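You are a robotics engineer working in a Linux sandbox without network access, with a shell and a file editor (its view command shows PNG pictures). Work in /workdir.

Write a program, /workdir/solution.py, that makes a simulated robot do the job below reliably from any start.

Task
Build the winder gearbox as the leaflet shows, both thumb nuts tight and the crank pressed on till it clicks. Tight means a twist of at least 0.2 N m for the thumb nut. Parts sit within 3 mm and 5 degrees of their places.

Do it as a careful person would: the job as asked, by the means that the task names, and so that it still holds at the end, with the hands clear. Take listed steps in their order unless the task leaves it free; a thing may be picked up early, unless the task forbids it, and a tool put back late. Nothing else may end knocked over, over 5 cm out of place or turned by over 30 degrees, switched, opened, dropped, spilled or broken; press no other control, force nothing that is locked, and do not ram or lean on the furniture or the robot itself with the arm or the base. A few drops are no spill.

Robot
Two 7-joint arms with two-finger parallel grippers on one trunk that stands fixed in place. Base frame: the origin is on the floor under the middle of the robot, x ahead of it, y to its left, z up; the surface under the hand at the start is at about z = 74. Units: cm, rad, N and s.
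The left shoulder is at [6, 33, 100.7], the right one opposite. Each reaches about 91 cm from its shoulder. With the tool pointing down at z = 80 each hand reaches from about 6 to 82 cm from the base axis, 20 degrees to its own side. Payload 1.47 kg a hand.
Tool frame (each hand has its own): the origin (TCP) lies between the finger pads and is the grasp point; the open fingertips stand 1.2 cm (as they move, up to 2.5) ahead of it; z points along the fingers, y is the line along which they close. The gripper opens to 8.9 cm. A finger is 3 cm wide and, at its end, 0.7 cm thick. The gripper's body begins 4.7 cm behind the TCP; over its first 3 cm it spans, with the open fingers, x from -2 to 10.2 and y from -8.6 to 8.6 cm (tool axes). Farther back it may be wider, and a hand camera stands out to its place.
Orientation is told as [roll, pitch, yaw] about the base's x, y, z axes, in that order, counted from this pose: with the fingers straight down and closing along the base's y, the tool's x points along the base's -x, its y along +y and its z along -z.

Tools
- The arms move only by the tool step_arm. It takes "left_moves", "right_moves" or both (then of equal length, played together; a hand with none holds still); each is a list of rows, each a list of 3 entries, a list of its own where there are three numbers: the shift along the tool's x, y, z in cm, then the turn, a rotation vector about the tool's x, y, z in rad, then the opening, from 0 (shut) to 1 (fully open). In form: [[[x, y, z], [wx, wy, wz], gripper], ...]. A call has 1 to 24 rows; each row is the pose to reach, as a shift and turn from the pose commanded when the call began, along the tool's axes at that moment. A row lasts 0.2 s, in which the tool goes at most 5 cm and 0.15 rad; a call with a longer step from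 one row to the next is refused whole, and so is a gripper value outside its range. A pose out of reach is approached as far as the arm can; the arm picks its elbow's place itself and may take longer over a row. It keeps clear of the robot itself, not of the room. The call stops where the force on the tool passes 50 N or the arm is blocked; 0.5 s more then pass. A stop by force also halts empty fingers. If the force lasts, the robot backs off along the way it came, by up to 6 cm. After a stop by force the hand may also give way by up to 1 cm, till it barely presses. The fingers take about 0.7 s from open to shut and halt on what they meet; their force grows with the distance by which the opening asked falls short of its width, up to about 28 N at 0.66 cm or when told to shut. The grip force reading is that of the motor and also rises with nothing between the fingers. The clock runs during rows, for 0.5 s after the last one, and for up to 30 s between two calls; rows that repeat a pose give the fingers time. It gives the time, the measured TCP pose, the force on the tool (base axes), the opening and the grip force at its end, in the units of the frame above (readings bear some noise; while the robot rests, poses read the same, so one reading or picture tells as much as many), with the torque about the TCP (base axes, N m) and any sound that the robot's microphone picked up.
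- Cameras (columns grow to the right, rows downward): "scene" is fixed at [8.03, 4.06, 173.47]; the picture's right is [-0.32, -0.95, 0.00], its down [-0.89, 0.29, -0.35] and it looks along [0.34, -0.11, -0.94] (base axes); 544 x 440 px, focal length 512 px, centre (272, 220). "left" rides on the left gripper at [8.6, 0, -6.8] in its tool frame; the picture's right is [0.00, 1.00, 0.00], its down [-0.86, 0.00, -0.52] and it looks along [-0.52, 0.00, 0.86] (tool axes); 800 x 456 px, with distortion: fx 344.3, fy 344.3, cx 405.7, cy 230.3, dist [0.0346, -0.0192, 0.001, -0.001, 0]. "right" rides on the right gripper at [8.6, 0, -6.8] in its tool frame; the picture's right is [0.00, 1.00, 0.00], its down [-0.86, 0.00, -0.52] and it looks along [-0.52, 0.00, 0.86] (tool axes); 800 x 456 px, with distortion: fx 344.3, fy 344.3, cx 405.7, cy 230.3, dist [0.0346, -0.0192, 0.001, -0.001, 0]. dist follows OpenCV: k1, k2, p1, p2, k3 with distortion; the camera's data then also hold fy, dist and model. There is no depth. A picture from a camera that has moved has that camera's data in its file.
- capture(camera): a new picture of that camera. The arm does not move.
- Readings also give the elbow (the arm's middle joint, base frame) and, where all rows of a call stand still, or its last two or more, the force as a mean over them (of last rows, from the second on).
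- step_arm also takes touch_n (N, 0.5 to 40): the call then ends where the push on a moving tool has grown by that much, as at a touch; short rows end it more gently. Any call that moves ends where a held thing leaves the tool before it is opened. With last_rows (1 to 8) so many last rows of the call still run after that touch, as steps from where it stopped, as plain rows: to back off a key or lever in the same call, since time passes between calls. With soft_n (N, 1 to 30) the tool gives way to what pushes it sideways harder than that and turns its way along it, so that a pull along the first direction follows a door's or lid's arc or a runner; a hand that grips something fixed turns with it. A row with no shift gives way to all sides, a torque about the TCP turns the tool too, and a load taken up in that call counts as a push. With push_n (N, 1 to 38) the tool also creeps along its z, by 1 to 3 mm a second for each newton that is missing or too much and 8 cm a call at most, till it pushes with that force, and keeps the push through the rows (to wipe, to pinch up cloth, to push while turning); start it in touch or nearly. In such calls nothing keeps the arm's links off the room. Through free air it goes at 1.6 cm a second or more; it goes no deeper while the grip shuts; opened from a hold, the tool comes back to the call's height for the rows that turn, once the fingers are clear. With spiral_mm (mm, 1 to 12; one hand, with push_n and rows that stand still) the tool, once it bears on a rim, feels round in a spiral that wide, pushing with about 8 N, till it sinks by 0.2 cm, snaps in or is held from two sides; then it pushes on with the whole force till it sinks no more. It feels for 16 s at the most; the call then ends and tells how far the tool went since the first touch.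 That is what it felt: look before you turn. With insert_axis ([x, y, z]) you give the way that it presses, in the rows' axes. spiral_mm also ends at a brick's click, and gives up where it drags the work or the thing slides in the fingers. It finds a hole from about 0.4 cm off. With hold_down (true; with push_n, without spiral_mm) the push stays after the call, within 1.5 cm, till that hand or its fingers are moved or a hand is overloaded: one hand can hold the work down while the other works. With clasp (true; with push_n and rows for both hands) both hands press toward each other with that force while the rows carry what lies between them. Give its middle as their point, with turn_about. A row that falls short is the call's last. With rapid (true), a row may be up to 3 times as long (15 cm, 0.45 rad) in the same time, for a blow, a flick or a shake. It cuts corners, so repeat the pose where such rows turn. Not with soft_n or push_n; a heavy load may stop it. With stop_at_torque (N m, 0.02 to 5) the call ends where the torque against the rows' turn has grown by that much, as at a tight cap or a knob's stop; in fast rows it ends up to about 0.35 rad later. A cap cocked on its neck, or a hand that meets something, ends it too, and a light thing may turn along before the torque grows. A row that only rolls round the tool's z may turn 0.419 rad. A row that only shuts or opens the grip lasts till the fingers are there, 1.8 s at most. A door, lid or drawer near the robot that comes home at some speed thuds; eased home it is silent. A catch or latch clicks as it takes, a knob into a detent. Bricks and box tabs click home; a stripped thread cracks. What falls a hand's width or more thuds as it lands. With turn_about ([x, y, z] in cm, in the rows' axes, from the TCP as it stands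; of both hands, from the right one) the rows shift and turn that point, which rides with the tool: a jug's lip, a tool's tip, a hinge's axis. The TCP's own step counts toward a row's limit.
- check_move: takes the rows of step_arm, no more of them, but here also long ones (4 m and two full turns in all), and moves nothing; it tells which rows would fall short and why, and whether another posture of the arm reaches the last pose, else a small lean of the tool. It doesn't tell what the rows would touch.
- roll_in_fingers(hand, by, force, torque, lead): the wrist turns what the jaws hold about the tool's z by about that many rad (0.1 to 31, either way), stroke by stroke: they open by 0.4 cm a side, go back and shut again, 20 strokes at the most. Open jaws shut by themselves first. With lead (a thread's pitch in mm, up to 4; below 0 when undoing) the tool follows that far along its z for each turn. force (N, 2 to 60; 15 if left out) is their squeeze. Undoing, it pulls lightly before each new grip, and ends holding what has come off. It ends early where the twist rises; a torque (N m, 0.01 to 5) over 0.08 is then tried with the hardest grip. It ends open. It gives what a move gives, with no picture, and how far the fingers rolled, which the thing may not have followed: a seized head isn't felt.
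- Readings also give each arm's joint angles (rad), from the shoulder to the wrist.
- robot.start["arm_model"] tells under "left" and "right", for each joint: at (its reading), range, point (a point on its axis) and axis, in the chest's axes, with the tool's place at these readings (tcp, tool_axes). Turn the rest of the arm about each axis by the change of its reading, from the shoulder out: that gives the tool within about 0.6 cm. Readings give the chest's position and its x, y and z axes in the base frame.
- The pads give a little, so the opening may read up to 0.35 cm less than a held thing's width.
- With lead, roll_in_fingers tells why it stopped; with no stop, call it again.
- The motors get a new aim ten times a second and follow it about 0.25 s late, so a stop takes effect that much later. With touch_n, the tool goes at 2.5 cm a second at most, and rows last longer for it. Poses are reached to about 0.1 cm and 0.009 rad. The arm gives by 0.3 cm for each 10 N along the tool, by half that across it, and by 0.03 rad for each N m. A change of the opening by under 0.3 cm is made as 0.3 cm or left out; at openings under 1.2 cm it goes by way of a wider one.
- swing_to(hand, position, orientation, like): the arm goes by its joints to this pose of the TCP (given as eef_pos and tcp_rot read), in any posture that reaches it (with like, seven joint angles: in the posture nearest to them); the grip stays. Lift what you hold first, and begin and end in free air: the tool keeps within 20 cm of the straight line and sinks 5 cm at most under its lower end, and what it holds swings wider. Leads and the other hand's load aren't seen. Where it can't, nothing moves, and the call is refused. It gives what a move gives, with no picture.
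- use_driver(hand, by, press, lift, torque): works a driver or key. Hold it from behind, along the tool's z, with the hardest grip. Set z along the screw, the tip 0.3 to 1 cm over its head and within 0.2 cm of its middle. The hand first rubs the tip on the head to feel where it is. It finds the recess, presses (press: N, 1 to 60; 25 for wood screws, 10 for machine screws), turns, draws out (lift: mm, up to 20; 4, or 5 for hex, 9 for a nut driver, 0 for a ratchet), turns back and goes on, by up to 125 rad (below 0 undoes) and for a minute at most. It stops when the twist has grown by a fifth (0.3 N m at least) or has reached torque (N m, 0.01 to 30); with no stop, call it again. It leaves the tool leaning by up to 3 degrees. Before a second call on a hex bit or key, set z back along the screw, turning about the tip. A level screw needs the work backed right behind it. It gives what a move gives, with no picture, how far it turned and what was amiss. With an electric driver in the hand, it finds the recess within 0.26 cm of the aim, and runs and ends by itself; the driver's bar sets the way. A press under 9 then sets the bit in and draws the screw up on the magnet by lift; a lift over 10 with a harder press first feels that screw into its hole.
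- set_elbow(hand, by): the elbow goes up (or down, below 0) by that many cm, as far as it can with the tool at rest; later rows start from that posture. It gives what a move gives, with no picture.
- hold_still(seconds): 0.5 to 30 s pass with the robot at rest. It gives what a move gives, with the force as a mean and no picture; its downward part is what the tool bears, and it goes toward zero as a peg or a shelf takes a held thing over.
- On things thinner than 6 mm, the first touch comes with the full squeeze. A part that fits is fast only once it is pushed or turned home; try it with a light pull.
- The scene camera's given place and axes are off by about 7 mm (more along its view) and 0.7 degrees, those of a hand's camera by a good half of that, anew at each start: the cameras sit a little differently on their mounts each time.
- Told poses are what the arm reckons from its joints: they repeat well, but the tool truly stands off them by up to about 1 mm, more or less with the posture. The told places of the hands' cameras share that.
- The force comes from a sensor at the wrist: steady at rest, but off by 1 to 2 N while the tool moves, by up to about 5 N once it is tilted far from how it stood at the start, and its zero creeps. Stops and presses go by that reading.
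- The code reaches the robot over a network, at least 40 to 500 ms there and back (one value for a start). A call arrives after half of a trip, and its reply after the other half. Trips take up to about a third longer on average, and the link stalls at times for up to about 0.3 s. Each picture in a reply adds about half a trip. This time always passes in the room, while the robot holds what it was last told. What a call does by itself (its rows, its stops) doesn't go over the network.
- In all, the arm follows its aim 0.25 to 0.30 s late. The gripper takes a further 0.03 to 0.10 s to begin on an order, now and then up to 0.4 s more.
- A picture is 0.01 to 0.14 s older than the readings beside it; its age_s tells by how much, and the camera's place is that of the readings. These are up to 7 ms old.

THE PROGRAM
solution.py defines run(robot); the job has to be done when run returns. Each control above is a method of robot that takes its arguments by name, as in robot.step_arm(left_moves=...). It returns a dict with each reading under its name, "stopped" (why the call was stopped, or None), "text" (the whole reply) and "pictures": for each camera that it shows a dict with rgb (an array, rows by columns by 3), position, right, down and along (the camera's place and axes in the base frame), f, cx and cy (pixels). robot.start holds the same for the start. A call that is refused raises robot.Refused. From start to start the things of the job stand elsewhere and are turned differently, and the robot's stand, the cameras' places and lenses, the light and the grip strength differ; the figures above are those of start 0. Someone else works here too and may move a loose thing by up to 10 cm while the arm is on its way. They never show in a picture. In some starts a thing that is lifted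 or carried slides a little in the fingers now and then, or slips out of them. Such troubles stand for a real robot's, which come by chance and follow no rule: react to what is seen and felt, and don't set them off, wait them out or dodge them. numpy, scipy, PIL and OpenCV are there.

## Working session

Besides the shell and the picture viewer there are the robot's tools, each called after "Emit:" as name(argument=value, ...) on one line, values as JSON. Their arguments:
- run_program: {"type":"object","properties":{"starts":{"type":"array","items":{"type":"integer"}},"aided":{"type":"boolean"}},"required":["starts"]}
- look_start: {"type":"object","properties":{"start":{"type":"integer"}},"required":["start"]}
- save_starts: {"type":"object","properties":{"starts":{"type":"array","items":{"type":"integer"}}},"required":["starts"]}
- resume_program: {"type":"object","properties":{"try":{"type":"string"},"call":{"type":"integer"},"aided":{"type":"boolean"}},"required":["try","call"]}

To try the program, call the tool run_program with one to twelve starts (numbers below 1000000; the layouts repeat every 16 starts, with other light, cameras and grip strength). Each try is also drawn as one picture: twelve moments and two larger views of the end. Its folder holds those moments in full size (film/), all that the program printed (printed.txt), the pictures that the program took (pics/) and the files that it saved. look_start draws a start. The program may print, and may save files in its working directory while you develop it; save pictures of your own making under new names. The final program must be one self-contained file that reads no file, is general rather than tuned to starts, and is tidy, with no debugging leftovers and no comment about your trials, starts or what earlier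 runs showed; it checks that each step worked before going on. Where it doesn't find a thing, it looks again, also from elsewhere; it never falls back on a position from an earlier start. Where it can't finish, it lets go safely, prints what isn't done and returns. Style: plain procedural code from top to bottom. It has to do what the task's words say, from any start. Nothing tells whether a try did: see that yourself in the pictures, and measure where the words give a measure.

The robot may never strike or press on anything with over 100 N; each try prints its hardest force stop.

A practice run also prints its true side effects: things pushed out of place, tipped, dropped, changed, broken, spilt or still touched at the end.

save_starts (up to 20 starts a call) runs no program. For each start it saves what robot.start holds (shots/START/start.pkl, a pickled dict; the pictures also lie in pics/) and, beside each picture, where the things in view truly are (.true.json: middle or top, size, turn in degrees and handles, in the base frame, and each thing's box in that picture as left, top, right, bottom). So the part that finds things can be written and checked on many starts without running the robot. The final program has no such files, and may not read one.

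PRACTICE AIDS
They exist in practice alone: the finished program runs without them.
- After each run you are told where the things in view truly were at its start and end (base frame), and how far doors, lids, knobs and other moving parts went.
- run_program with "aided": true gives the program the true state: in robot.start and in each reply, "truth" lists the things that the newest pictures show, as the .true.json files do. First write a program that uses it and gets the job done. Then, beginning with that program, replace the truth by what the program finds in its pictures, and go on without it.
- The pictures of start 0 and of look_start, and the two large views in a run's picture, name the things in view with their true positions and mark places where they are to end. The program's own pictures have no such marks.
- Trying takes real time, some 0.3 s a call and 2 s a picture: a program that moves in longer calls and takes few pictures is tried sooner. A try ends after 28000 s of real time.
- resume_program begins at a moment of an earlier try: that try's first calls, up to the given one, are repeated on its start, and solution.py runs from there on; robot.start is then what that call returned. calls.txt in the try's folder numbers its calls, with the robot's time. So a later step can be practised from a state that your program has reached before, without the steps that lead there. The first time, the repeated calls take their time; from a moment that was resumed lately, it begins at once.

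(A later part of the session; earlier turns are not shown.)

```bash
cd /workdir; cat src/10_geometry.py src/20_shapes.py src/30_views.py
```

```text
"""Builds the winder gearbox: bearings, gears, spacers, plate, thumb nuts and crank."""
import itertools

import cv2
import numpy as np
from scipy.optimize import least_squares
from scipy.spatial import cKDTree
from scipy.spatial.transform import Rotation

# ---------------------------------------------------------------------------------------------
# Frames (4 x 4 matrices; cm and rad)
# ---------------------------------------------------------------------------------------------

UP = np.array([0.0, 0.0, 1.0])
FINGERS_DOWN = np.diag([-1.0, 1.0, -1.0])


def unit(v):
    return np.asarray(v, float) / max(np.linalg.norm(v), 1e-9)


def wrap(angle):
    return (angle + np.pi) % (2 * np.pi) - np.pi


def cross(a, b):
    return np.array([a[1] * b[2] - a[2] * b[1], a[2] * b[0] - a[0] * b[2], a[0] * b[1] - a[1] * b[0]])


def turn(rotvec):
    return cv2.Rodrigues(np.asarray(rotvec, float))[0]


def rotvec_of(R):
    return Rotation.from_matrix(R).as_rotvec()


def turn_between(a, b):
    """The shortest rotation that takes the unit vector a to the unit vector b."""
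    axis = cross(a, b)
    if np.linalg.norm(axis) < 1e-9 and a @ b < 0:
        return turn(np.pi * unit(cross(a, [0.6, 0.8, 0.1])))
    return turn(unit(axis) * np.arctan2(np.linalg.norm(axis), a @ b))


def angle_between(a, b):
    return np.arctan2(np.linalg.norm(cross(a, b)), a @ b)


def heading(v):
    return np.arctan2(v[1], v[0])


def level(angle):
    return np.array([np.cos(angle), np.sin(angle), 0.0])


def frame(place=(0, 0, 0), axes=None):
    T = np.eye(4)
    T[:3, 3] = place
    if axes is not None:
        T[:3, :3] = axes
    return T


def inverse(T):
    return frame(-T[:3, :3].T @ T[:3, 3], T[:3, :3].T)


def apply(T, points):
    return np.asarray(points, float) @ T[:3, :3].T + T[:3, 3]


def shifted(T, by):
    return frame(T[:3, 3] + by, T[:3, :3])


def turned(T, R, pivot):
    return frame(pivot + R @ (T[:3, 3] - pivot), R @ T[:3, :3])


def mean_pose(poses):
    poses = np.array(poses)
    return frame(poses[:, :3, 3].mean(0), Rotation.from_matrix(poses[:, :3, :3]).mean().as_matrix())


def tool_axes(yaw, lean=(0, 0, 0)):
    """Fingers down and turned by yaw, then leaned by a level rotation vector."""
    return turn(lean) @ turn(UP * yaw) @ FINGERS_DOWN


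def yaw_and_lean(axes):
    lean = turn_between(UP, -axes[:, 2])
    return heading((lean.T @ axes @ FINGERS_DOWN)[:, 0]), rotvec_of(lean)


# ---------------------------------------------------------------------------------------------
# The parts. Each has its origin in the middle of its underside and its axis along z.
# ---------------------------------------------------------------------------------------------

TABLE_Z = 74.0
SEAT_PITCH, STUD_PITCH = 3.63, 8.26
SOLE_TOP, BLOCK_TOP, STUD_TOP = 1.0, 2.0, 7.5
DOT_SIDE, DOT_TOP = -3.33, 1.03
GEARS = ("spool pinion", "double gear", "crank gear")
DISCS = ("bearing", "thumb nut")


def circle(radius, z, x=0.0, y=0.0, count=32):
    a = np.arange(count) * 2 * np.pi / count
    return np.c_[x + radius * np.cos(a), y + radius * np.sin(a), np.full(count, z)]


def drum(radius, z0, z1, x=0.0, bevel=0.0):
    rings = [circle(radius, z0 + bevel, x), circle(radius, z1 - bevel, x)]
    if bevel:
        rings += [circle(radius - bevel, z0, x), circle(radius - bevel, z1, x)]
    return np.vstack(rings)


def slab(length, width, corner, z0, z1):
    return np.vstack([circle(corner, z, sx * (length / 2 - corner), sy * (width / 2 - corner), 20)
                      for z in (z0, z1) for sx in (-1, 1) for sy in (-1, 1)])


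def wheel(count, tip, z0, z1):
    """A disc and its teeth, which run to a ridge at both ends."""
    root = tip - 0.45
    tooth = [(r, side * half, z) for r, half in ((root - 0.05, 0.19), (tip - 0.2, 0.15), (tip, 0.08))
             for side in (-1, 1) for z in (z0 + 0.15, z1 - 0.15)]
    tooth += [(r, 0.0, z) for r in (root, tip) for z in (z0, z1)]
    return [drum(root, z0, z1)] + [np.array(tooth) @ turn(UP * 2 * np.pi * k / count).T for k in range(count)]


def knurled(count, tip, height):
    rib = np.array([(r, side * half, z) for r, half in ((tip - 0.13, 0.14), (tip, 0.05)) for side in (-1, 1) for z in (0, height)])
    return [drum(tip - 0.09, 0, height)] + [rib @ turn(UP * 2 * np.pi * k / count).T for k in range(count)]


def shaft(length):
    return [drum(0.485, 0, length, bevel=0.1), drum(0.7, 0.9, 4.55)]


# Convex pieces whose union is the part.
PIECES = {
    "bearing": [drum(1.3, 0, 0.8)],
    "thumb nut": knurled(20, 1.4, 1.2),
    "spacer": [drum(0.8, 0, 4.0)],
    "spool pinion": shaft(6.05) + wheel(12, 1.38, 1.2, 2.2),
    "double gear": shaft(6.05) + wheel(24, 2.6, 1.2, 2.2) + wheel(12, 1.38, 2.1, 3.6),
    "crank gear": shaft(7.9) + wheel(24, 2.6, 2.45, 3.45),
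    "plate": [slab(18.8, 4.4, 1.0, 0, 0.9)],
    "crank": [drum(1.0, 0, 1.35, bevel=0.04),
              np.vstack([drum(radius, 1.24, 1.98, x, bevel=0.04) for radius, x in ((1.0, 0), (0.8, 4.2))]),
              drum(0.73, 1.8, 4.6, 4.2, bevel=0.12)],
}
# The same with smooth wheels.
BULK = dict(PIECES, **{"thumb nut": [drum(1.38, 0, 1.2)],
                       "spool pinion": shaft(6.05) + [drum(1.33, 1.2, 2.2)],
                       "double gear": shaft(6.05) + [drum(2.55, 1.2, 2.2), drum(1.33, 2.2, 3.6)],
                       "crank gear": shaft(7.9) + [drum(2.55, 2.45, 3.45)]})
COLOUR = {"bearing": "red", "thumb nut": "brass", "spacer": "white", "spool pinion": "yellow",
          "double gear": "teal", "crank gear": "orange", "plate": "purple", "crank": "orange"}
TEETH = {"thumb nut": 20, "spool pinion": 12, "double gear": 12, "crank gear": 24}

# The base's x runs from its CRANK end to its SPOOL end, its coloured dots lie toward -y.
SOLE = slab(21.95, 8.93, 0.5, 0, SOLE_TOP)
BLOCK = slab(18.8, 4.4, 1.0, SOLE_TOP, BLOCK_TOP)
STUDS = [drum(0.42, BLOCK_TOP, STUD_TOP, side * STUD_PITCH) for side in (-1, 1)]
DOTS = {"orange": -SEAT_PITCH, "teal": 0.0, "yellow": SEAT_PITCH}


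def body_of(kind):
    return np.vstack(BULK[kind])


def height_of(kind):
    return body_of(kind)[:, 2].max()


def fingertip(width):
    """How far the fingertips stand ahead of the TCP at this opening."""
    return np.sqrt(5.5 ** 2 - (width / 2 - 0.93) ** 2) - 2.99


def gripper_boxes(width):
    """The gripper as boxes (lowest corner, highest corner) in the tool frame, fingers first."""
    tip, y = fingertip(width), width / 2
    half = [((-1.5, y, tip - 4.1), (1.5, y + 0.7, tip)),
            ((-0.8, y, tip - 4.2), (0.8, y + 1.3, tip - 1.0)),
            ((-1.5, y + 0.1, -5.0), (1.5, y + 1.8, tip - 4.0)),
            ((-0.8, y + 1.0, -7.0), (0.8, y + 3.4, tip - 5.0)),
            ((-0.8, y + 2.0, -8.5), (0.8, min(y + 5.1, 8.7), tip - 6.2))]
    mirrored = [((lo[0], -hi[1], lo[2]), (hi[0], -lo[1], hi[2])) for lo, hi in half]
    body = [((-2.6, -5.2, -8.0), (2.6, 5.2, -4.7)), ((-3.9, -5.2, -17.0), (3.9, 5.2, -8.0)),
            ((-5.9, -1.8, -12.4), (-3.0, 1.8, -8.0)), ((7.0, -1.4, -10.2), (10.6, 1.4, -6.4)),
            ((3.0, -0.6, -13.0), (8.0, 0.6, -9.0))]
    return np.array(half + mirrored + body, float)


def box_corners(boxes):
    pick = np.array([(i, j, k) for i in (0, 1) for j in (0, 1) for k in (0, 1)])
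    return boxes[:, pick, np.arange(3)]


# ---------------------------------------------------------------------------------------------
# Pictures, and fitting a shape's outline to their edges
# ---------------------------------------------------------------------------------------------

# Middle and half width of the hue (degrees), and the least saturation.
HUES = {"red": (0, 15, 0.28), "orange": (24, 12, 0.30), "vivid orange": (24, 12, 0.52), "brass": (42, 13, 0.38),
        "yellow": (48, 14, 0.36), "teal": (183, 20, 0.22), "purple": (258, 30, 0.22)}
MAT_COLOUR = np.array([0.72, 1.0, 0.79])


def make_view(picture, correction, balance, tool, width):
    told = frame(picture["position"],
                 Rotation.from_matrix(np.array([picture[k] for k in ("right", "down", "along")]).T).as_matrix())
    rgb = cv2.GaussianBlur(picture["rgb"].astype(np.float32) / 255, (0, 0), 0.6) * np.float32(balance)
    lens = np.array([[picture["f"], 0, picture["cx"]], [0, picture.get("fy", picture["f"]), picture["cy"]], [0, 0, 1]])
    return {"told": told, "pose": told @ correction, "rgb": rgb, "lens": lens,
            "dist": np.array(picture.get("dist", np.zeros(5)), float), "tool": tool, "width": width, "maps": {}}


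def colour_balance(views):
    """The gains that undo a camera's cast: they give the green mat, which fills most of the views, its own colour."""
    colours = np.vstack([view["rgb"][::4, ::4].reshape(-1, 3) for view in views])
    mat = (colours.argmax(1) == 1) & (colours[:, 1] > 1.12 * colours.min(1))
    gains = MAT_COLOUR / np.median(colours[mat], 0) if mat.mean() > 0.1 else np.ones(3)
    return gains / gains.mean()


def project(view, points):
    X = (np.asarray(points, float) - view["pose"][:3, 3]) @ view["pose"][:3, :3]
    depth = np.maximum(X[..., 2], 0.5)
    x, y = X[..., 0] / depth, X[..., 1] / depth
    k1, k2, p1, p2, k3 = view["dist"]
    r2 = np.minimum(x * x + y * y, 2.2)
    gain = 1 + r2 * (k1 + r2 * (k2 + r2 * k3))
    K = view["lens"]
    return np.stack([(x * gain + 2 * p1 * x * y + p2 * (r2 + 2 * x * x)) * K[0, 0] + K[0, 2],
                     (y * gain + p1 * (r2 + 2 * y * y) + 2 * p2 * x * y) * K[1, 1] + K[1, 2]], -1)


def rays(view, pixels):
    x = cv2.undistortPoints(np.array(pixels, float).reshape(-1, 1, 2), view["lens"], view["dist"]).reshape(-1, 2)
    return np.c_[x, np.ones(len(x))] @ view["pose"][:3, :3].T


def on_plane(view, pixels, z):
    eye, d = view["pose"][:3, 3], rays(view, pixels)
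    return eye + d * (z - eye[2]) / np.minimum(d[:, 2:], -1e-3)


def in_picture(view, pixels, margin=0):
    rows, columns = view["rgb"].shape[:2]
    return ((pixels[..., 0] >= margin) & (pixels[..., 0] <= columns - 1 - margin)
            & (pixels[..., 1] >= margin) & (pixels[..., 1] <= rows - 1 - margin))


def sample(image, pixels):
    grid = np.asarray(pixels, np.float32).reshape(len(pixels), -1, 2)
    values = [cv2.remap(image, part[..., 0], part[..., 1], cv2.INTER_LINEAR, borderMode=cv2.BORDER_REPLICATE)
              for part in np.array_split(grid, 1 + len(grid) // 30000)]
    return np.concatenate(values).reshape(pixels.shape[:-1] + image.shape[2:])


def ramp(x, low, high):
    return np.clip((x - low) / (high - low), 0, 1)


def colour_map(view, colour):
    """How well each pixel matches a colour, from 0 to 1."""
    maps = view["maps"]
    if "hsv" not in maps:
        maps["hsv"] = cv2.split(cv2.cvtColor(view["rgb"], cv2.COLOR_RGB2HSV))
    if colour not in maps:
        hue, saturation, value = maps["hsv"]
        if colour in HUES:
            middle, half, least = HUES[colour]
            off = np.abs((hue - middle + 180) % 360 - 180)
            maps[colour] = (ramp(off, half + 4, half - 4) * ramp(saturation, 0.6 * least, 1.4 * least)
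                            * ramp(value, 0.03, 0.08))
        elif colour == "green":
            r, g, b = cv2.split(view["rgb"] + 0.02)
            maps[colour] = ramp(np.log(g / np.maximum(r, b)), 0.04, 0.14)
        elif colour == "grey":
            maps[colour] = 1 - colour_map(view, "green")
        elif colour == "bright":
            maps[colour] = np.log(view["rgb"].mean(2) + 0.04)
        elif colour == "any":
            maps[colour] = np.log(view["rgb"] + 0.1) * 0.7
        elif colour == "dark":
            maps[colour] = -colour_map(view, "bright")
        elif colour == "white":
            maps[colour] = 0.6 * np.log(view["rgb"].min(2) + 0.04) - 0.5 * colour_map(view, "green")
    return maps[colour]


def draw_pieces(mask, view, T, pieces, origin=(0, 0), scale=1.0):
    for piece in pieces:
        pixels = (project(view, apply(T, piece)) - origin) * scale
        hull = cv2.convexHull(np.clip(pixels * 16, -1e6, 1e6).astype(np.int32))
        cv2.fillConvexPoly(mask, hull, 1, cv2.LINE_8, 4)
    return mask


def hidden_mask(view, blockers=()):
    """The pixels behind the hand's own fingers or behind other shapes, given as (pose, pieces)."""
    if "fingers" not in view["maps"]:
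        view["maps"]["fingers"] = draw_pieces(np.zeros(view["rgb"].shape[:2], np.uint8), view, view["tool"],
                                              box_corners(gripper_boxes(view["width"])[:11]))
    mask = view["maps"]["fingers"].copy()
    for T, pieces in blockers:
        draw_pieces(mask, view, T, pieces)
    return cv2.dilate(mask, np.ones((5, 5), np.uint8))


def silhouette(view, T, pieces, covered_by=(), spacing=2.5):
    """Points of the pieces (in their own frame) on their outline in the picture, with outward normals."""
    starts, ends = [], []
    for piece in pieces:
        hull = cv2.convexHull(project(view, apply(T, piece)).astype(np.float32), returnPoints=False).ravel()
        starts.append(piece[hull])
        ends.append(piece[np.roll(hull, -1)])
    starts, ends = np.vstack(starts), np.vstack(ends)
    a, b = project(view, apply(T, starts)), project(view, apply(T, ends))
    length = np.linalg.norm(b - a, axis=1) + 1e-9
    passed = np.cumsum(length)
    marks = np.arange(spacing / 2, passed[-1], max(spacing, passed[-1] / 3000))
    edge = np.searchsorted(passed, marks)
    points = ends[edge] + (starts - ends)[edge] * ((passed[edge] - marks) / length[edge])[:, None]
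    normals = ((b - a) / length[:, None])[edge][:, ::-1] * [1, -1]
    if len(pieces) + len(covered_by) > 1:
        pixels = project(view, apply(T, points))
        low = np.clip(pixels.min(0) - 4, -50, 900)
        size = ((np.clip(pixels.max(0) + 4, low + 1, 950) - low) * 3).astype(int) + 1
        mask = draw_pieces(np.zeros(size[::-1], np.uint8), view, T, list(pieces) + list(covered_by), low, 3)
        free = np.ones(len(points), bool)
        for out in (0.6, 2.0):
            at = np.clip(np.round((pixels + normals * out - low) * 3).astype(int), 0, size - 1)
            free &= mask[at[:, 1], at[:, 0]] == 0
        points, normals = points[free], normals[free]
    return points, normals


def ring_edge(view, T, radius, z, x=0.0, y=0.0, inward=False, spacing=2.0):
    points, normals = silhouette(view, T, [circle(radius, z, x, y, 64)], spacing=spacing)
    return points, -normals if inward else normals


def outline(view, kind, T):
    """The edges that a shape shows, as (points, normals, the colour on their inner side)."""
    if kind == "base":
        points, normals = silhouette(view, T, [SOLE], STUDS + [BLOCK], 10.0)
        upper = points[:, 2] > SOLE_TOP - 0.01
        return ([ring_edge(view, T, 0.49, DOT_TOP, x, DOT_SIDE) + (colour,) for colour, x in DOTS.items()]
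                + [silhouette(view, T, [BLOCK], STUDS, 8.0) + ("dark",), (points[upper], normals[upper], "grey")])
    height = PIECES[kind][0][:, 2].max()
    face = height if apply(inverse(T), view["pose"][:3, 3])[2] > height / 2 else 0.0
    if kind == "bearing":
        seal = abs(face - 0.015)
        return [ring_edge(view, T, 1.11, seal) + ("red",), ring_edge(view, T, 0.7, seal, inward=True) + ("red",)]
    if kind == "thumb nut":
        return [silhouette(view, T, PIECES[kind], spacing=3.5) + ("any",),
                ring_edge(view, T, 0.43, face, inward=True, spacing=1.5) + ("bright",)]
    if kind == "spacer":
        points, normals = silhouette(view, T, PIECES[kind])
        beyond = np.abs(points[:, 2] - face) > 0.01
        return [(points[beyond], normals[beyond], "any"), ring_edge(view, T, 0.8, face) + ("any",),
                ring_edge(view, T, 0.43, face, inward=True) + ("any",)]
    if kind == "crank":
        hub, arm, handle = PIECES[kind]
        return [silhouette(view, T, [hub, arm], [handle]) + ("vivid orange",),
                silhouette(view, T, [handle], [hub, arm]) + ("dark",)]
    if kind == "plate":
        holes = [(1.35, x) for x in DOTS.values()] + [(0.46, side * STUD_PITCH) for side in (-1, 1)]
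        return ([silhouette(view, T, PIECES[kind], spacing=6.0) + ("any",)]
                + [ring_edge(view, T, radius, height, x, spacing=5.0) + ("any",) for radius, x in holes])
    return [silhouette(view, T, PIECES[kind], spacing=2.0) + (COLOUR[kind],)]


def find_edges(view, pixels, normals, colour, reach):
    """Along each normal: the offset at which the colour ends, and whether it does end there."""
    steps = np.arange(-reach - 3, reach + 3.1, 0.5)
    line = pixels[:, None] + normals[:, None] * steps[:, None]
    profile = sample(colour_map(view, colour), line)
    drop = profile[:, 4:-8] - profile[:, 8:-4]
    if colour == "any":
        drop = np.linalg.norm(drop, axis=2)
    best = np.argmax(drop * np.exp(-0.5 * (steps[6:-6] / reach) ** 2), 1)
    rows = np.arange(len(pixels))
    found = drop[rows, best] > (0.25 if colour in HUES else 0.10)
    window = sample(view["rgb"], line)[rows[:, None], best[:, None] + 6 + np.arange(-4, 5)]
    change = np.einsum("nkc,nc->nk", np.diff(window, axis=1), window[:, -1] - window[:, 0])
    weight = np.maximum(change, 0) ** 2 + 1e-12
    return steps[best + 6] + weight @ np.arange(-1.75, 2, 0.5) / weight.sum(1), found


def match_outline(view, kind, T, hidden, reach):
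    """The outline's visible points, their normals, the edge pixels found for them and which were found."""
    matches = [(np.zeros((0, 3)), np.zeros((0, 2)), np.zeros((0, 2)), np.zeros(0, bool))]
    for points, normals, colour in outline(view, kind, T):
        pixels = project(view, apply(T, points))
        seen = in_picture(view, pixels, 4)
        seen[seen] = hidden[pixels[seen, 1].astype(int), pixels[seen, 0].astype(int)] == 0
        if seen.any():
            offset, found = find_edges(view, pixels[seen], normals[seen], colour, reach)
            matches.append((points[seen], normals[seen], pixels[seen] + normals[seen] * offset[:, None], found))
    return [np.concatenate(column) for column in zip(*matches)]


def fit_pose(views, kind, T, doubt, reaches=(8, 4, 2, 2), axes=None, pivot=None, blockers=()):
    """Moves a shape onto its edges in the views. doubt: how far the pose may be off, as shifts along and
    turns about the axes. Returns the pose, the share of the outline that fits and its count of points."""
    axes = T[:3, :3] if axes is None else axes
    pivot = apply(T, PIECES[kind][0].mean(0) if kind in PIECES else np.zeros(3)) if pivot is None else pivot
    doubt = np.maximum(np.array(doubt, float), 1e-6)
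    hidden = [hidden_mask(view, blockers) for view in views]

    def moved(d):
        return shifted(turned(T, turn(axes @ d[3:]), pivot), axes @ d[:3])

    def misses(d, matches):
        pose = moved(d)
        return np.concatenate([((project(view, apply(pose, points)) - edges) * normals).sum(1)
                               for view, (points, normals, edges, _) in zip(views, matches)])

    d = np.zeros(6)
    for reach in reaches:
        matches = [match_outline(view, kind, moved(d), mask, reach) for view, mask in zip(views, hidden)]
        found = np.concatenate([m[3] for m in matches])
        if found.sum() < 8:
            return T, 0.0, len(found)
        miss = misses(d, matches)
        J = np.stack([misses(d + 1e-4 * e, matches) - miss for e in np.eye(6)], 1) / 1e-4
        step = np.zeros(6)
        for scale in (reach, reach / 2, reach / 4, reach / 4):
            weight = found / (1 + ((miss + J @ step) / max(scale, 0.5)) ** 2) ** 2
            step = -np.linalg.solve(J.T @ (J * weight[:, None]) + np.diag(doubt ** -2),
                                    J.T @ (weight * miss) + d / doubt ** 2)
        d = d + step
    return moved(d), np.mean(found & (np.abs(misses(d, matches)) < 1.0)), len(found)
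```

```bash
cd /workdir; cat src/35_finding.py src/40_arm.py src/45_room.py
```

```text
# ---------------------------------------------------------------------------------------------
# Finding the base and the parts in pictures
# ---------------------------------------------------------------------------------------------

# The tilts (degrees, about its x) in which each part can rest, and the area (cm2) that its colour covers.
RESTS = {"bearing": (0,), "thumb nut": (0,), "spacer": (0, 90), "spool pinion": (0, 103), "double gear": (0, 31, 118),
         "crank gear": (0, 50, 116), "plate": (0,), "crank": (90, -90)}
AREAS = {"bearing": (0.6, 4), "thumb nut": (2, 11), "spacer": (1.2, 11), "spool pinion": (3, 16), "double gear": (8, 34),
         "crank gear": (8, 36), "plate": (25, 130), "crank": (3, 16)}


def patch_map(view, colour):
    """Like colour_map; white counts where it stands out from its surroundings."""
    if colour != "white":
        return colour_map(view, colour)
    if "white patches" not in view["maps"]:
        size = int(3.2 * view["lens"][0, 0] / max(view["pose"][2, 3] - TABLE_Z - 4, 8)) | 1
        raised = cv2.morphologyEx(colour_map(view, colour), cv2.MORPH_TOPHAT, np.ones((size, size), np.uint8))
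        view["maps"]["white patches"] = ramp(raised, 0.2, 0.5) * ramp(view["maps"]["hsv"][1], 0.36, 0.22)
    return view["maps"]["white patches"]


def patches(view, colour, z, least, most):
    """The middles (pixels) of the patches of a colour that would cover such an area at height z."""
    mask = ((patch_map(view, colour) > 0.5) & (hidden_mask(view) == 0)).astype(np.uint8)
    _, _, stats, middles = cv2.connectedComponentsWithStats(cv2.morphologyEx(mask, cv2.MORPH_CLOSE, np.ones((3, 3), np.uint8)))
    if len(middles) < 2:
        return np.zeros((0, 2))
    d = rays(view, middles[1:])
    depth = (z - view["pose"][2, 3]) / np.minimum(d[:, 2], -1e-3)
    area = stats[1:, cv2.CC_STAT_AREA] * (depth / view["lens"][0, 0]) ** 2 / np.linalg.norm(d, axis=1)
    return middles[1:][(area > least) & (area < most) & (stats[1:, cv2.CC_STAT_AREA] >= 6)]


def base_guesses(view):
    """Poses of the base that would explain three coloured dots in a row."""
    z = TABLE_Z + DOT_TOP
    dots = [patches(view, colour, z, 0.2, 1.3) for colour in DOTS]
    if min(map(len, dots)) == 0:
        return []
    first, middle, last = [on_plane(view, pixels, z) for pixels in dots]
    rows = [(a, b, c) for a in first for b in middle if np.linalg.norm(a - b) < 1.2 * SEAT_PITCH for c in last
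            if abs(np.linalg.norm(c - a) - 2 * SEAT_PITCH) < 0.5 and np.linalg.norm((a + c) / 2 - b) < 0.25]
    return [frame(b, turn(UP * heading(c - a))) @ frame((0, -DOT_SIDE, -DOT_TOP)) for a, b, c in rows]


def spot_base(view):
    """The bare base's pose in one view, or None."""
    best, least = None, 0.55
    for guess in base_guesses(view):
        T, share, count = fit_pose([view], "base", guess, (0.3, 0.3, 0.4, 0.01, 0.01, 0.03), (5, 3, 2))
        if share > least and count > 50:
            best, least = T, share
    return best


def calibrate(views):
    """How one hand's camera really sits on its mount, and the base's pose as that hand finds it."""
    sightings = [(view, T) for view, T in zip(views, map(spot_base, views)) if T is not None]
    if len(sightings) < 3:
        return None
    first, x = sightings[-1][1], np.zeros(9)
    doubt = np.array([0.5] * 3 + [0.006] * 3 + [2, 2, 0.1])

    def poses(x):
        return (frame(x[:3], turn(x[3:6])),
                frame((first[0, 3] + x[6], first[1, 3] + x[7], TABLE_Z), turn(UP * (heading(first[:, 0]) + x[8]))))

    def misses(x, matches):
        (correction, base), result = poses(x), [3 * x / doubt]
        for (view, _), (points, normals, edges, found) in zip(sightings, matches):
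            pixels = project(dict(view, pose=view["told"] @ correction), apply(base, points))
            result.append(((pixels - edges) * normals).sum(1)[found])
        return np.concatenate(result)

    matches = [match_outline(view, "base", T, hidden_mask(view), 2) for view, T in sightings]
    return poses(least_squares(misses, x, loss="soft_l1", x_scale=doubt, args=(matches,)).x)


def inner_points(kind):
    """Points of a part that show its colour from any side."""
    if kind in DISCS:
        return circle(0.87, PIECES[kind][0][:, 2].max(), count=12)
    if kind == "spacer":
        return np.vstack([circle(0.62, 4.0, count=8)] + [circle(0.35, z, count=3) for z in (0.5, 1.5, 2.5, 3.2)])
    pieces = BULK[kind][:2] if kind == "crank" else BULK[kind]
    points = np.vstack([p - 0.25 * np.clip((p - p.mean(0)) / (np.ptp(p, axis=0) / 2), -1, 1) for p in pieces])
    return np.vstack([points[::7]] + [(p[::31] + p.mean(0)) / 2 for p in pieces])


def resting_slants(kind):
    """The turns from upright in which a part can rest. The crank may also stand on its hub and the end of its arm."""
    return [turn([np.radians(tilt), 0, 0]) for tilt in RESTS[kind]] + [turn([0, 0.29, 0])] * (kind == "crank")


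def resting_poses(kind):
    """The ways in which a part can rest on the table, each with the middle of its colour over the origin."""
    poses = []
    for slant in resting_slants(kind):
        for yaw in np.arange(24) * np.pi / 12 if slant[2, 2] < 1 or kind == "plate" else [0.0]:
            R = turn(UP * yaw) @ slant
            middle = R @ inner_points(kind).mean(0)
            poses.append(frame((-middle[0], -middle[1], TABLE_Z - (body_of(kind) @ R[2]).min()), R))
    return np.array(poses)


def middle_of(kind, T):
    return apply(T, inner_points(kind).mean(0))


def settled(kind, T):
    """The pose in which a part that is about at T would rest on the table."""
    spin = turn(UP * (heading(T[2, :2]) - np.pi / 2) * (kind not in ("plate", "crank")))
    ups = [spin @ up for up in [slant[2] for slant in resting_slants(kind)] + [level(np.pi / 2), -UP] * (kind in DISCS)]
    T = turned(T, turn_between(T[:3, :3] @ max(ups, key=lambda up: up @ T[2, :3]), UP), middle_of(kind, T))
    return shifted(T, UP * (TABLE_Z - apply(T, body_of(kind))[:, 2].min()))


def rests_flat(kind, T):
    """Whether a pose is a plain one on a level support."""
    if kind == "crank":
        return np.abs(T[2, [0, 2]]).max() < 0.1
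    if kind in GEARS + ("spacer",) and T[2, 2] > 0.999999:
        return True
    return kind not in GEARS and np.abs(settled(kind, T) - T).max() < 0.01


def fit_part(views, kind, T, *manner):
    """Like fit_pose, trying teeth in every phase, which the pose that it returns leaves out."""
    if kind not in TEETH:
        return fit_pose(views, kind, T, *manner)[:2]
    fits = [fit_pose(views, kind, T @ frame(axes=turn(UP * phase)), *manner)
            for phase in np.arange(0, 2 * np.pi / TEETH[kind] - 0.01, np.pi / 24)]
    best, share, _ = max(fits, key=lambda fit: fit[1])
    return frame(best[:3, 3], turn_between(T[:3, 2], best[:3, 2]) @ T[:3, :3]), share


def refine(views, kind, T, slack=1.0):
    """Fits a resting part closely, flat on the table unless it clearly leans on something.
    Returns its pose and the share of its outline that fits."""
    spin, flat = 0.2 * (kind not in ("bearing", "spacer")), rests_flat(kind, T)
    if not flat:
        doubt, axes = (slack, slack, slack, 0.15, 0.15, spin), None
    elif kind != "crank" and abs(T[2, 2]) < 0.5:
        doubt, axes = (slack, slack, 0, 0, 0, 0.2), np.eye(3)
    else:
        lean, height = 0.06 * (kind == "crank"), 0.15 * (kind in GEARS + ("crank", "spacer"))
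        doubt, axes = (slack, slack, height, lean, lean, spin), turn(UP * heading(T[:3, 0]))
    reaches = (16, 8, 8, 4, 2, 2) if kind == "plate" else (8, 4, 2, 2)
    T, share = fit_part(views, kind, T, doubt, reaches, axes, middle_of(kind, T))
    rest = settled(kind, T)
    if not flat and rests_flat(kind, rest) and np.abs(rest - T).max() < 1.0:
        rest, fitting = refine(views, kind, rest, slack)
        if fitting > share - 0.04:
            return rest, fitting
    return T, share


def table_guesses(views, kind):
    """Poses on the table in which a part would explain a patch of its colour."""
    rests = resting_poses(kind)
    heights = rests[:, 2, :3] @ inner_points(kind).mean(0) + rests[:, 2, 3]
    guesses = [np.zeros((0, 4, 4))]
    for view in views:
        for pixel in patches(view, COLOUR[kind], heights.mean(), *AREAS[kind]):
            eye, d = view["pose"][:3, 3], rays(view, pixel)[0]
            poses = rests.copy()
            poses[:, :2, 3] += (eye + d * (heights[:, None] - eye[2]) / d[2])[:, :2]
            guesses.append(poses)
    return np.concatenate(guesses)


def stray_guesses(views, kind):
    """Poses at any slant, where the lines of sight to patches of the part's colour meet."""
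    least, most = AREAS[kind]
    lines = [(view["pose"][:3, 3], unit(rays(view, pixel)[0])) for view in views
             for pixel in patches(view, COLOUR[kind], TABLE_Z + 2, 0.4 * least, 2 * most)]
    meetings = []
    for (a, u), (b, v) in itertools.combinations(lines, 2):
        if u @ v < 0.97 and np.linalg.norm(a - b) > 1:
            s, t = np.linalg.solve([[1, -u @ v], [u @ v, -1]], [(b - a) @ u, (b - a) @ v])
            meetings.append((np.linalg.norm(a + s * u - b - t * v), (a + s * u + b + t * v) / 2))
    middles = []
    for gap, point in sorted(meetings, key=lambda meeting: meeting[0]):
        if gap < 0.25 * np.sqrt(most) and 0 < point[2] - TABLE_Z < 11 and all(np.linalg.norm(point - m) > 0.3 for m in middles):
            middles.append(point)
    tilts = np.arange({"plate": 3, "bearing": 7, "thumb nut": 7, "spacer": 7}.get(kind, 13)) * np.pi / 12
    spins = np.arange({"plate": 12, "crank": 24}.get(kind, 1)) * np.pi / 12
    slants = [turn(tilt * level(way)) for tilt in tilts for way in np.arange(0, 6.28, np.pi / 12 / max(np.sin(tilt), 0.01))]
    poses = np.array([frame(axes=slant @ turn(UP * spin)) @ frame(-inner_points(kind).mean(0)) for slant in slants for spin in spins])
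    guesses = (np.array([frame(m) for m in middles[:30000 // len(poses)]]).reshape(-1, 1, 4, 4) @ poses).reshape(-1, 4, 4)
    return guesses[(guesses[:, 2, :3] @ body_of(kind)[::5].T).min(1) + guesses[:, 2, 3] > TABLE_Z - 0.6]


def spacer_guesses(views, base):
    """Poses on the base, which is much of a spacer's colour, in which a spacer's rim and sides would run along edges."""
    rests = resting_poses("spacer")[:13]
    places = np.array([(x, y, BLOCK_TOP if abs(x) < 9.4 and abs(y) < 2.2 else SOLE_TOP)
                       for x in np.arange(-11, 11.1, 0.25) for y in np.arange(-4.5, 4.6, 0.25)])
    poses = np.concatenate([base @ frame(place - TABLE_Z * UP) @ rests for place in places])
    axes, contrast = poses[:, None, :3, 2], np.zeros(len(poses))
    for view in views:
        sight = poses[:, None, :3, 3] + 2 * axes - view["pose"][:3, 3]
        across = np.cross(axes, sight)
        across /= np.linalg.norm(across, axis=2, keepdims=True)
        radial = circle(1, 0, count=8) @ poses[:, :3, :3].transpose(0, 2, 1)
        outward = np.concatenate([radial] + [across, -across] * 4, 1)
        heights = np.c_[np.repeat(4.0 * ((sight * axes).sum(2) < 0), 8, 1), np.tile(np.arange(8) * 0.45 + 0.4, (len(poses), 1))]
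        inner, outer = [project(view, poses[:, None, :3, 3] + heights[..., None] * axes + radius * outward) for radius in (0.62, 0.98)]
        bright = colour_map(view, "bright")
        step = np.abs(sample(bright, inner) - sample(bright, outer)) * sample(patch_map(view, "white"), inner)
        contrast += (ramp(step, 0.03, 0.2) * in_picture(view, inner)).mean(1)
    return poses[np.argsort(-contrast)[:25]]


def best_fits(views, kind, guesses, count):
    """Fits the guesses that match the part's colour best, at so many places. Returns (score, pose), the best first."""
    if len(guesses) == 0:
        return []
    points = inner_points(kind) @ guesses[:, :3, :3].transpose(0, 2, 1) + guesses[:, None, :3, 3]
    middles, hits, sights = points.mean(1), [], []
    for view in views:
        pixels = project(view, points)
        near = 25 / np.maximum(np.linalg.norm(middles - view["pose"][:3, 3], axis=1), 25)
        seen = near[:, None] * in_picture(view, pixels) * (sample(hidden_mask(view), pixels) == 0)
        hits.append((seen * sample(patch_map(view, COLOUR[kind]), pixels)).mean(1))
        sights.append(seen.mean(1))
    match, found = np.sum(hits, 0) / (np.sum(sights, 0) + 0.1), []
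    while match.max() > 0.3 and len(found) < count:
        here = np.linalg.norm(middles - middles[match.argmax()], axis=1) < (6 if kind == "plate" else 2.2)
        best_views = [views[k] for k in np.argsort([-hit[match.argmax()] for hit in hits])[:4]]
        untried, fits = match * here, []
        while untried.max() > 0.3 and len(fits) < 6 and max([0] + [fit[0] for fit in fits]) < 0.85:
            upright = untried * (guesses[:, 2, 2] > 0.999)
            k = np.argmax(upright if upright.max() > 0.7 * untried.max() else untried)
            T, share = refine(best_views, kind, guesses[k])
            if 0.2 < share < 0.6:
                T, share = max((T, share), refine(best_views, kind, T), key=lambda fit: fit[1])
            sunk = apply(T, body_of(kind))[:, 2].min() < TABLE_Z - 0.35
            fits.append((0.0 if sunk else np.sqrt(share * match[k]), T))
            untried[np.linalg.norm(points - points[k], axis=2).max(1) < 0.9] = 0
            untried[np.abs(guesses[:, :3, :3] - guesses[k, :3, :3]).max((1, 2)) < 0.1] = 0
        found.append(max(fits, key=lambda fit: fit[0]))
        match[here] = 0
    return sorted(found, key=lambda fit: -fit[0])
# ---------------------------------------------------------------------------------------------
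# The arms' kinematics. Postures come in batches: one row of seven joint angles each.
# ---------------------------------------------------------------------------------------------

HANDS = ("left", "right")
OTHER = {"left": "right", "right": "left"}
SIDE = {"left": 1.0, "right": -1.0}
state = {}


def load_arms(start):
    state["arms"] = {}
    for hand in HANDS:
        told, chest = start["arm_model"][hand], np.array(start["chest position"])
        axes = np.array([unit(a) for a in told["axis"]])
        state["arms"][hand] = {
            "at": np.array(told["at"]), "range": np.array(told["range"]).T, "axes": axes,
            "points": np.array(told["point"]) + chest, "skews": np.array([np.cross(np.eye(3), a) for a in axes]),
            "tool": frame(told["tcp"] + chest, Rotation.from_matrix(np.array(told["tool_axes"]).T).as_matrix())}


def shoulder(hand):
    return state["arms"][hand]["points"][0]


def forward(hand, postures):
    """The joints' axes and points, and the tool's pose, for each posture."""
    arm = state["arms"][hand]
    change = np.atleast_2d(postures) - arm["at"]
    R, t = np.tile(np.eye(3), (len(change), 1, 1)), np.zeros((len(change), 3))
    axes, points = [], []
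    for axis, point, K, angle in zip(arm["axes"], arm["points"], arm["skews"], change.T[:, :, None, None]):
        axes.append(R @ axis)
        points.append(R @ point + t)
        R = R @ (np.eye(3) + np.sin(angle) * K + (1 - np.cos(angle)) * (K @ K))
        t = points[-1] - R @ point
    tools = np.tile(np.eye(4), (len(change), 1, 1))
    tools[:, :3, :3], tools[:, :3, 3] = R @ arm["tool"][:3, :3], R @ arm["tool"][:3, 3] + t
    return np.stack(axes, 1), np.stack(points, 1), tools


def solve(hand, goals, postures, swivels=None, rounds=25):
    """Postures near the given ones that reach the goals, and which of them do. A swivel is the slope
    of the elbow's axis: 0 with the elbow upright, above 0 with the elbow leaning to the right."""
    low, high = state["arms"][hand]["range"]
    goals, q = np.reshape(goals, (-1, 4, 4)), np.array(np.atleast_2d(postures), float)
    for _ in range(rounds):
        axes, points, tools = forward(hand, q)
        twist = Rotation.from_matrix(goals[:, :3, :3] @ tools[:, :3, :3].transpose(0, 2, 1)).as_rotvec()
        miss = np.c_[(goals[:, :3, 3] - tools[:, :3, 3]) / 30, twist]
        J = np.concatenate([np.cross(axes, tools[:, None, :3, 3] - points) / 30, axes], 2)
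        if swivels is not None:
            miss = np.c_[miss, swivels - axes[:, 3, 2]]
            J = np.concatenate([J, np.cross(axes, axes[:, 3:4])[:, :, 2:] * (np.arange(7) < 3)[:, None]], 2)
        if np.abs(miss).max() < 1e-4:
            break
        step = (J @ np.linalg.solve(J.transpose(0, 2, 1) @ J + 1e-3 * np.eye(J.shape[2]), miss[:, :, None]))[:, :, 0]
        q += step / np.maximum(np.abs(step).max(1, keepdims=True) / 0.4, 1)
        q[:, 3] = np.maximum(q[:, 3], 0.3)
    q[:, 6] = wrap(q[:, 6])
    inside = ((q > low + 0.08) & (q < high - 0.08)).all(1) & (q[:, 3] > 0.62)
    return q, inside & (np.abs(miss).max(1) < 2e-3)


def follow(hand, postures, goals):
    """The postures in which the arm arrives when its tool goes straight to the goals, its joints moving least."""
    starts, goals = forward(hand, postures)[2], np.reshape(goals, (-1, 4, 4))
    twists = Rotation.from_matrix(goals[:, :3, :3] @ starts[:, :3, :3].transpose(0, 2, 1)).as_rotvec()
    for share in np.arange(1, 6) / 5:
        between = starts + share * (goals - starts)
        between[:, :3, :3] = Rotation.from_rotvec(share * twists).as_matrix() @ starts[:, :3, :3]
        postures, reached = solve(hand, between, postures, None, 6)
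    return postures, reached


def postures_for(hand, goals, swivels):
    """Elbow-up postures for the goals, and which of the goals can be reached."""
    goals = np.reshape(goals, (-1, 4, 4))
    arm = goals[:, :3, 3] - 17 * goals[:, :3, 2] - shoulder(hand)
    way = np.arctan2(arm[:, 1], arm[:, 0])
    far = np.clip((np.hypot(arm[:, 0], arm[:, 1]) - 40) / 30, -0.6, 1)
    upright = np.einsum("nij,nj->ni", np.array([turn_between(-z, UP) for z in goals[:, :3, 2]]), goals[:, :3, 0])
    spin = wrap(np.arctan2(upright[:, 1], upright[:, 0]) - way)
    guess = np.c_[-SIDE[hand] * way, 0.1 + 0.8 * far, 0 * way, 2.3 - 1.2 * far, 0 * way, 0.9 + 0 * way, SIDE[hand] * spin]
    q, _ = solve(hand, goals, guess, np.zeros(len(goals)), 12)
    return solve(hand, goals, q, np.broadcast_to(swivels, len(goals)))
# ---------------------------------------------------------------------------------------------
# The room as a map of heights, and what of the robot would touch it
# ---------------------------------------------------------------------------------------------

MAP_CORNER, MAP_CELL, MAP_SIZE = np.array([5.0, -75.0]), 0.25, (440, 560)
MAP_X, MAP_Y = np.meshgrid(*[MAP_CORNER[k] + MAP_CELL * np.arange(MAP_SIZE[k]) for k in (0, 1)], indexing="ij")


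def cells(points):
    index = np.round((points[..., :2] - MAP_CORNER) / MAP_CELL).astype(int)
    return np.clip(index[..., 0], 0, MAP_SIZE[0] - 1), np.clip(index[..., 1], 0, MAP_SIZE[1] - 1)


def footprint(points):
    hull = cv2.convexHull(np.round((points[:, :2] - MAP_CORNER) / MAP_CELL * 16)[:, ::-1].astype(np.int32))
    return cv2.fillConvexPoly(np.zeros(MAP_SIZE, np.uint8), hull, 1, cv2.LINE_8, 4)


def widened(image, by):
    size = 2 * int(round(by / MAP_CELL)) + 1
    return cv2.dilate(image, cv2.getStructuringElement(cv2.MORPH_ELLIPSE if by < 2.5 else cv2.MORPH_RECT, (size, size)))


def room_without(*left_out, clutter=True):
    """The heights of all that stands on the table, but for the parts given."""
    heights = np.maximum(state["tall"], state["clutter"] * clutter).astype(np.float32)
    shapes = [(part["pose"], BULK[part["kind"]]) for part in state["parts"]
              if part["pose"] is not None and not any(part is p for p in left_out)]
    if "base" in state:
        shapes.append((state["base"], [SOLE, BLOCK] + STUDS))
    for T, pieces in shapes:
        for piece in pieces:
            points = apply(T, piece)
            heights = np.maximum(heights, footprint(points) * np.float32(points[:, 2].max()))
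    return {0: heights}


def heights_at(room, points, margin):
    if margin not in room:
        room[margin] = widened(room[0], margin)
    return room[margin][cells(points)]


def gripper_points(width):
    """Points on the gripper's skin in the tool frame."""
    points = []
    for number, (low, high) in enumerate(gripper_boxes(width)):
        counts = np.ceil((high - low) / (0.75 if number in (0, 5) else 1.7)).astype(int) + 1
        grid = np.stack(np.meshgrid(*[np.linspace(*span) for span in zip(low, high, counts)]), -1).reshape(-1, 3)
        points.append(grid[(np.isclose(grid, low) | np.isclose(grid, high)).any(1)])
    return np.vstack(points)


def tools_clear(room, tools, points, margin, gap=0.12):
    """Which tool poses keep these points of the tool frame off the table, the wall and all things."""
    placed = points @ tools[:, :3, :3].transpose(0, 2, 1) + tools[:, None, :3, 3]
    floor = np.maximum(heights_at(room, placed, margin) + margin - 0.2, TABLE_Z + gap)
    return ((placed[..., 2] > floor) & (placed[..., 1] > state["wall"] + 1.0 + margin)).all(1)


def arm_balls(hand, postures):
    """Balls that hold the arm from its elbow to its flange and, the last three, the gripper; and their radii."""
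    axes, points, tools = forward(hand, postures)
    elbow, wrist, flange = points[:, 3], points[:, 5], points[:, 6]
    out, forearm = SIDE[hand] * axes[:, 3], -SIDE[hand] * axes[:, 4]
    balls = [elbow, elbow + 9 * out, wrist - 26 * forearm + 6 * out, wrist - 18 * forearm, wrist - 9 * forearm,
             wrist, wrist + 6.5 * SIDE[hand] * axes[:, 5], flange - 7 * tools[:, :3, 2], flange]
    balls += [tools[:, :3] @ point for point in ([0, 0, -9, 1], [8.8, 0, -8.3, 1], [0, 0, -1.5, 1])]
    return np.stack(balls, 1), np.array([6.5, 5.5, 5.5, 5.5, 5.5, 5.0, 4.8, 5.0, 4.5, 6.5, 3.0, 5.0])


def arm_clearance(room, hand, postures, other=None):
    """How far each posture keeps the arm from the room and from the other arm, parked or in the posture given."""
    balls, radii = arm_balls(hand, postures)
    others = arm_balls(OTHER[hand], state["parked"][OTHER[hand]] if other is None else other)[0]
    apart = (np.linalg.norm(balls[:, :, None] - others[:, None], axis=3) - radii).min(2)
    free = np.minimum(balls[..., 2] - np.maximum(heights_at(room, balls, 5.0), TABLE_Z), balls[..., 1] - state["wall"])
    return np.minimum((apart - radii).min(1), (free - radii)[:, :-3].min(1))


def gap_to_wall(hand, postures):
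    balls, radii = arm_balls(hand, postures)
    return (balls[..., 1] - radii)[:, :-3].min(1) - state["wall"]


def gap_to_gripper(points, width):
    """The least distance of points of the tool frame from the gripper."""
    low, high = gripper_boxes(width).transpose(1, 0, 2)
    points = np.reshape(points, (-1, 1, 3))
    return np.linalg.norm(np.maximum(np.maximum(low - points, points - high), 0), axis=2).min()
```

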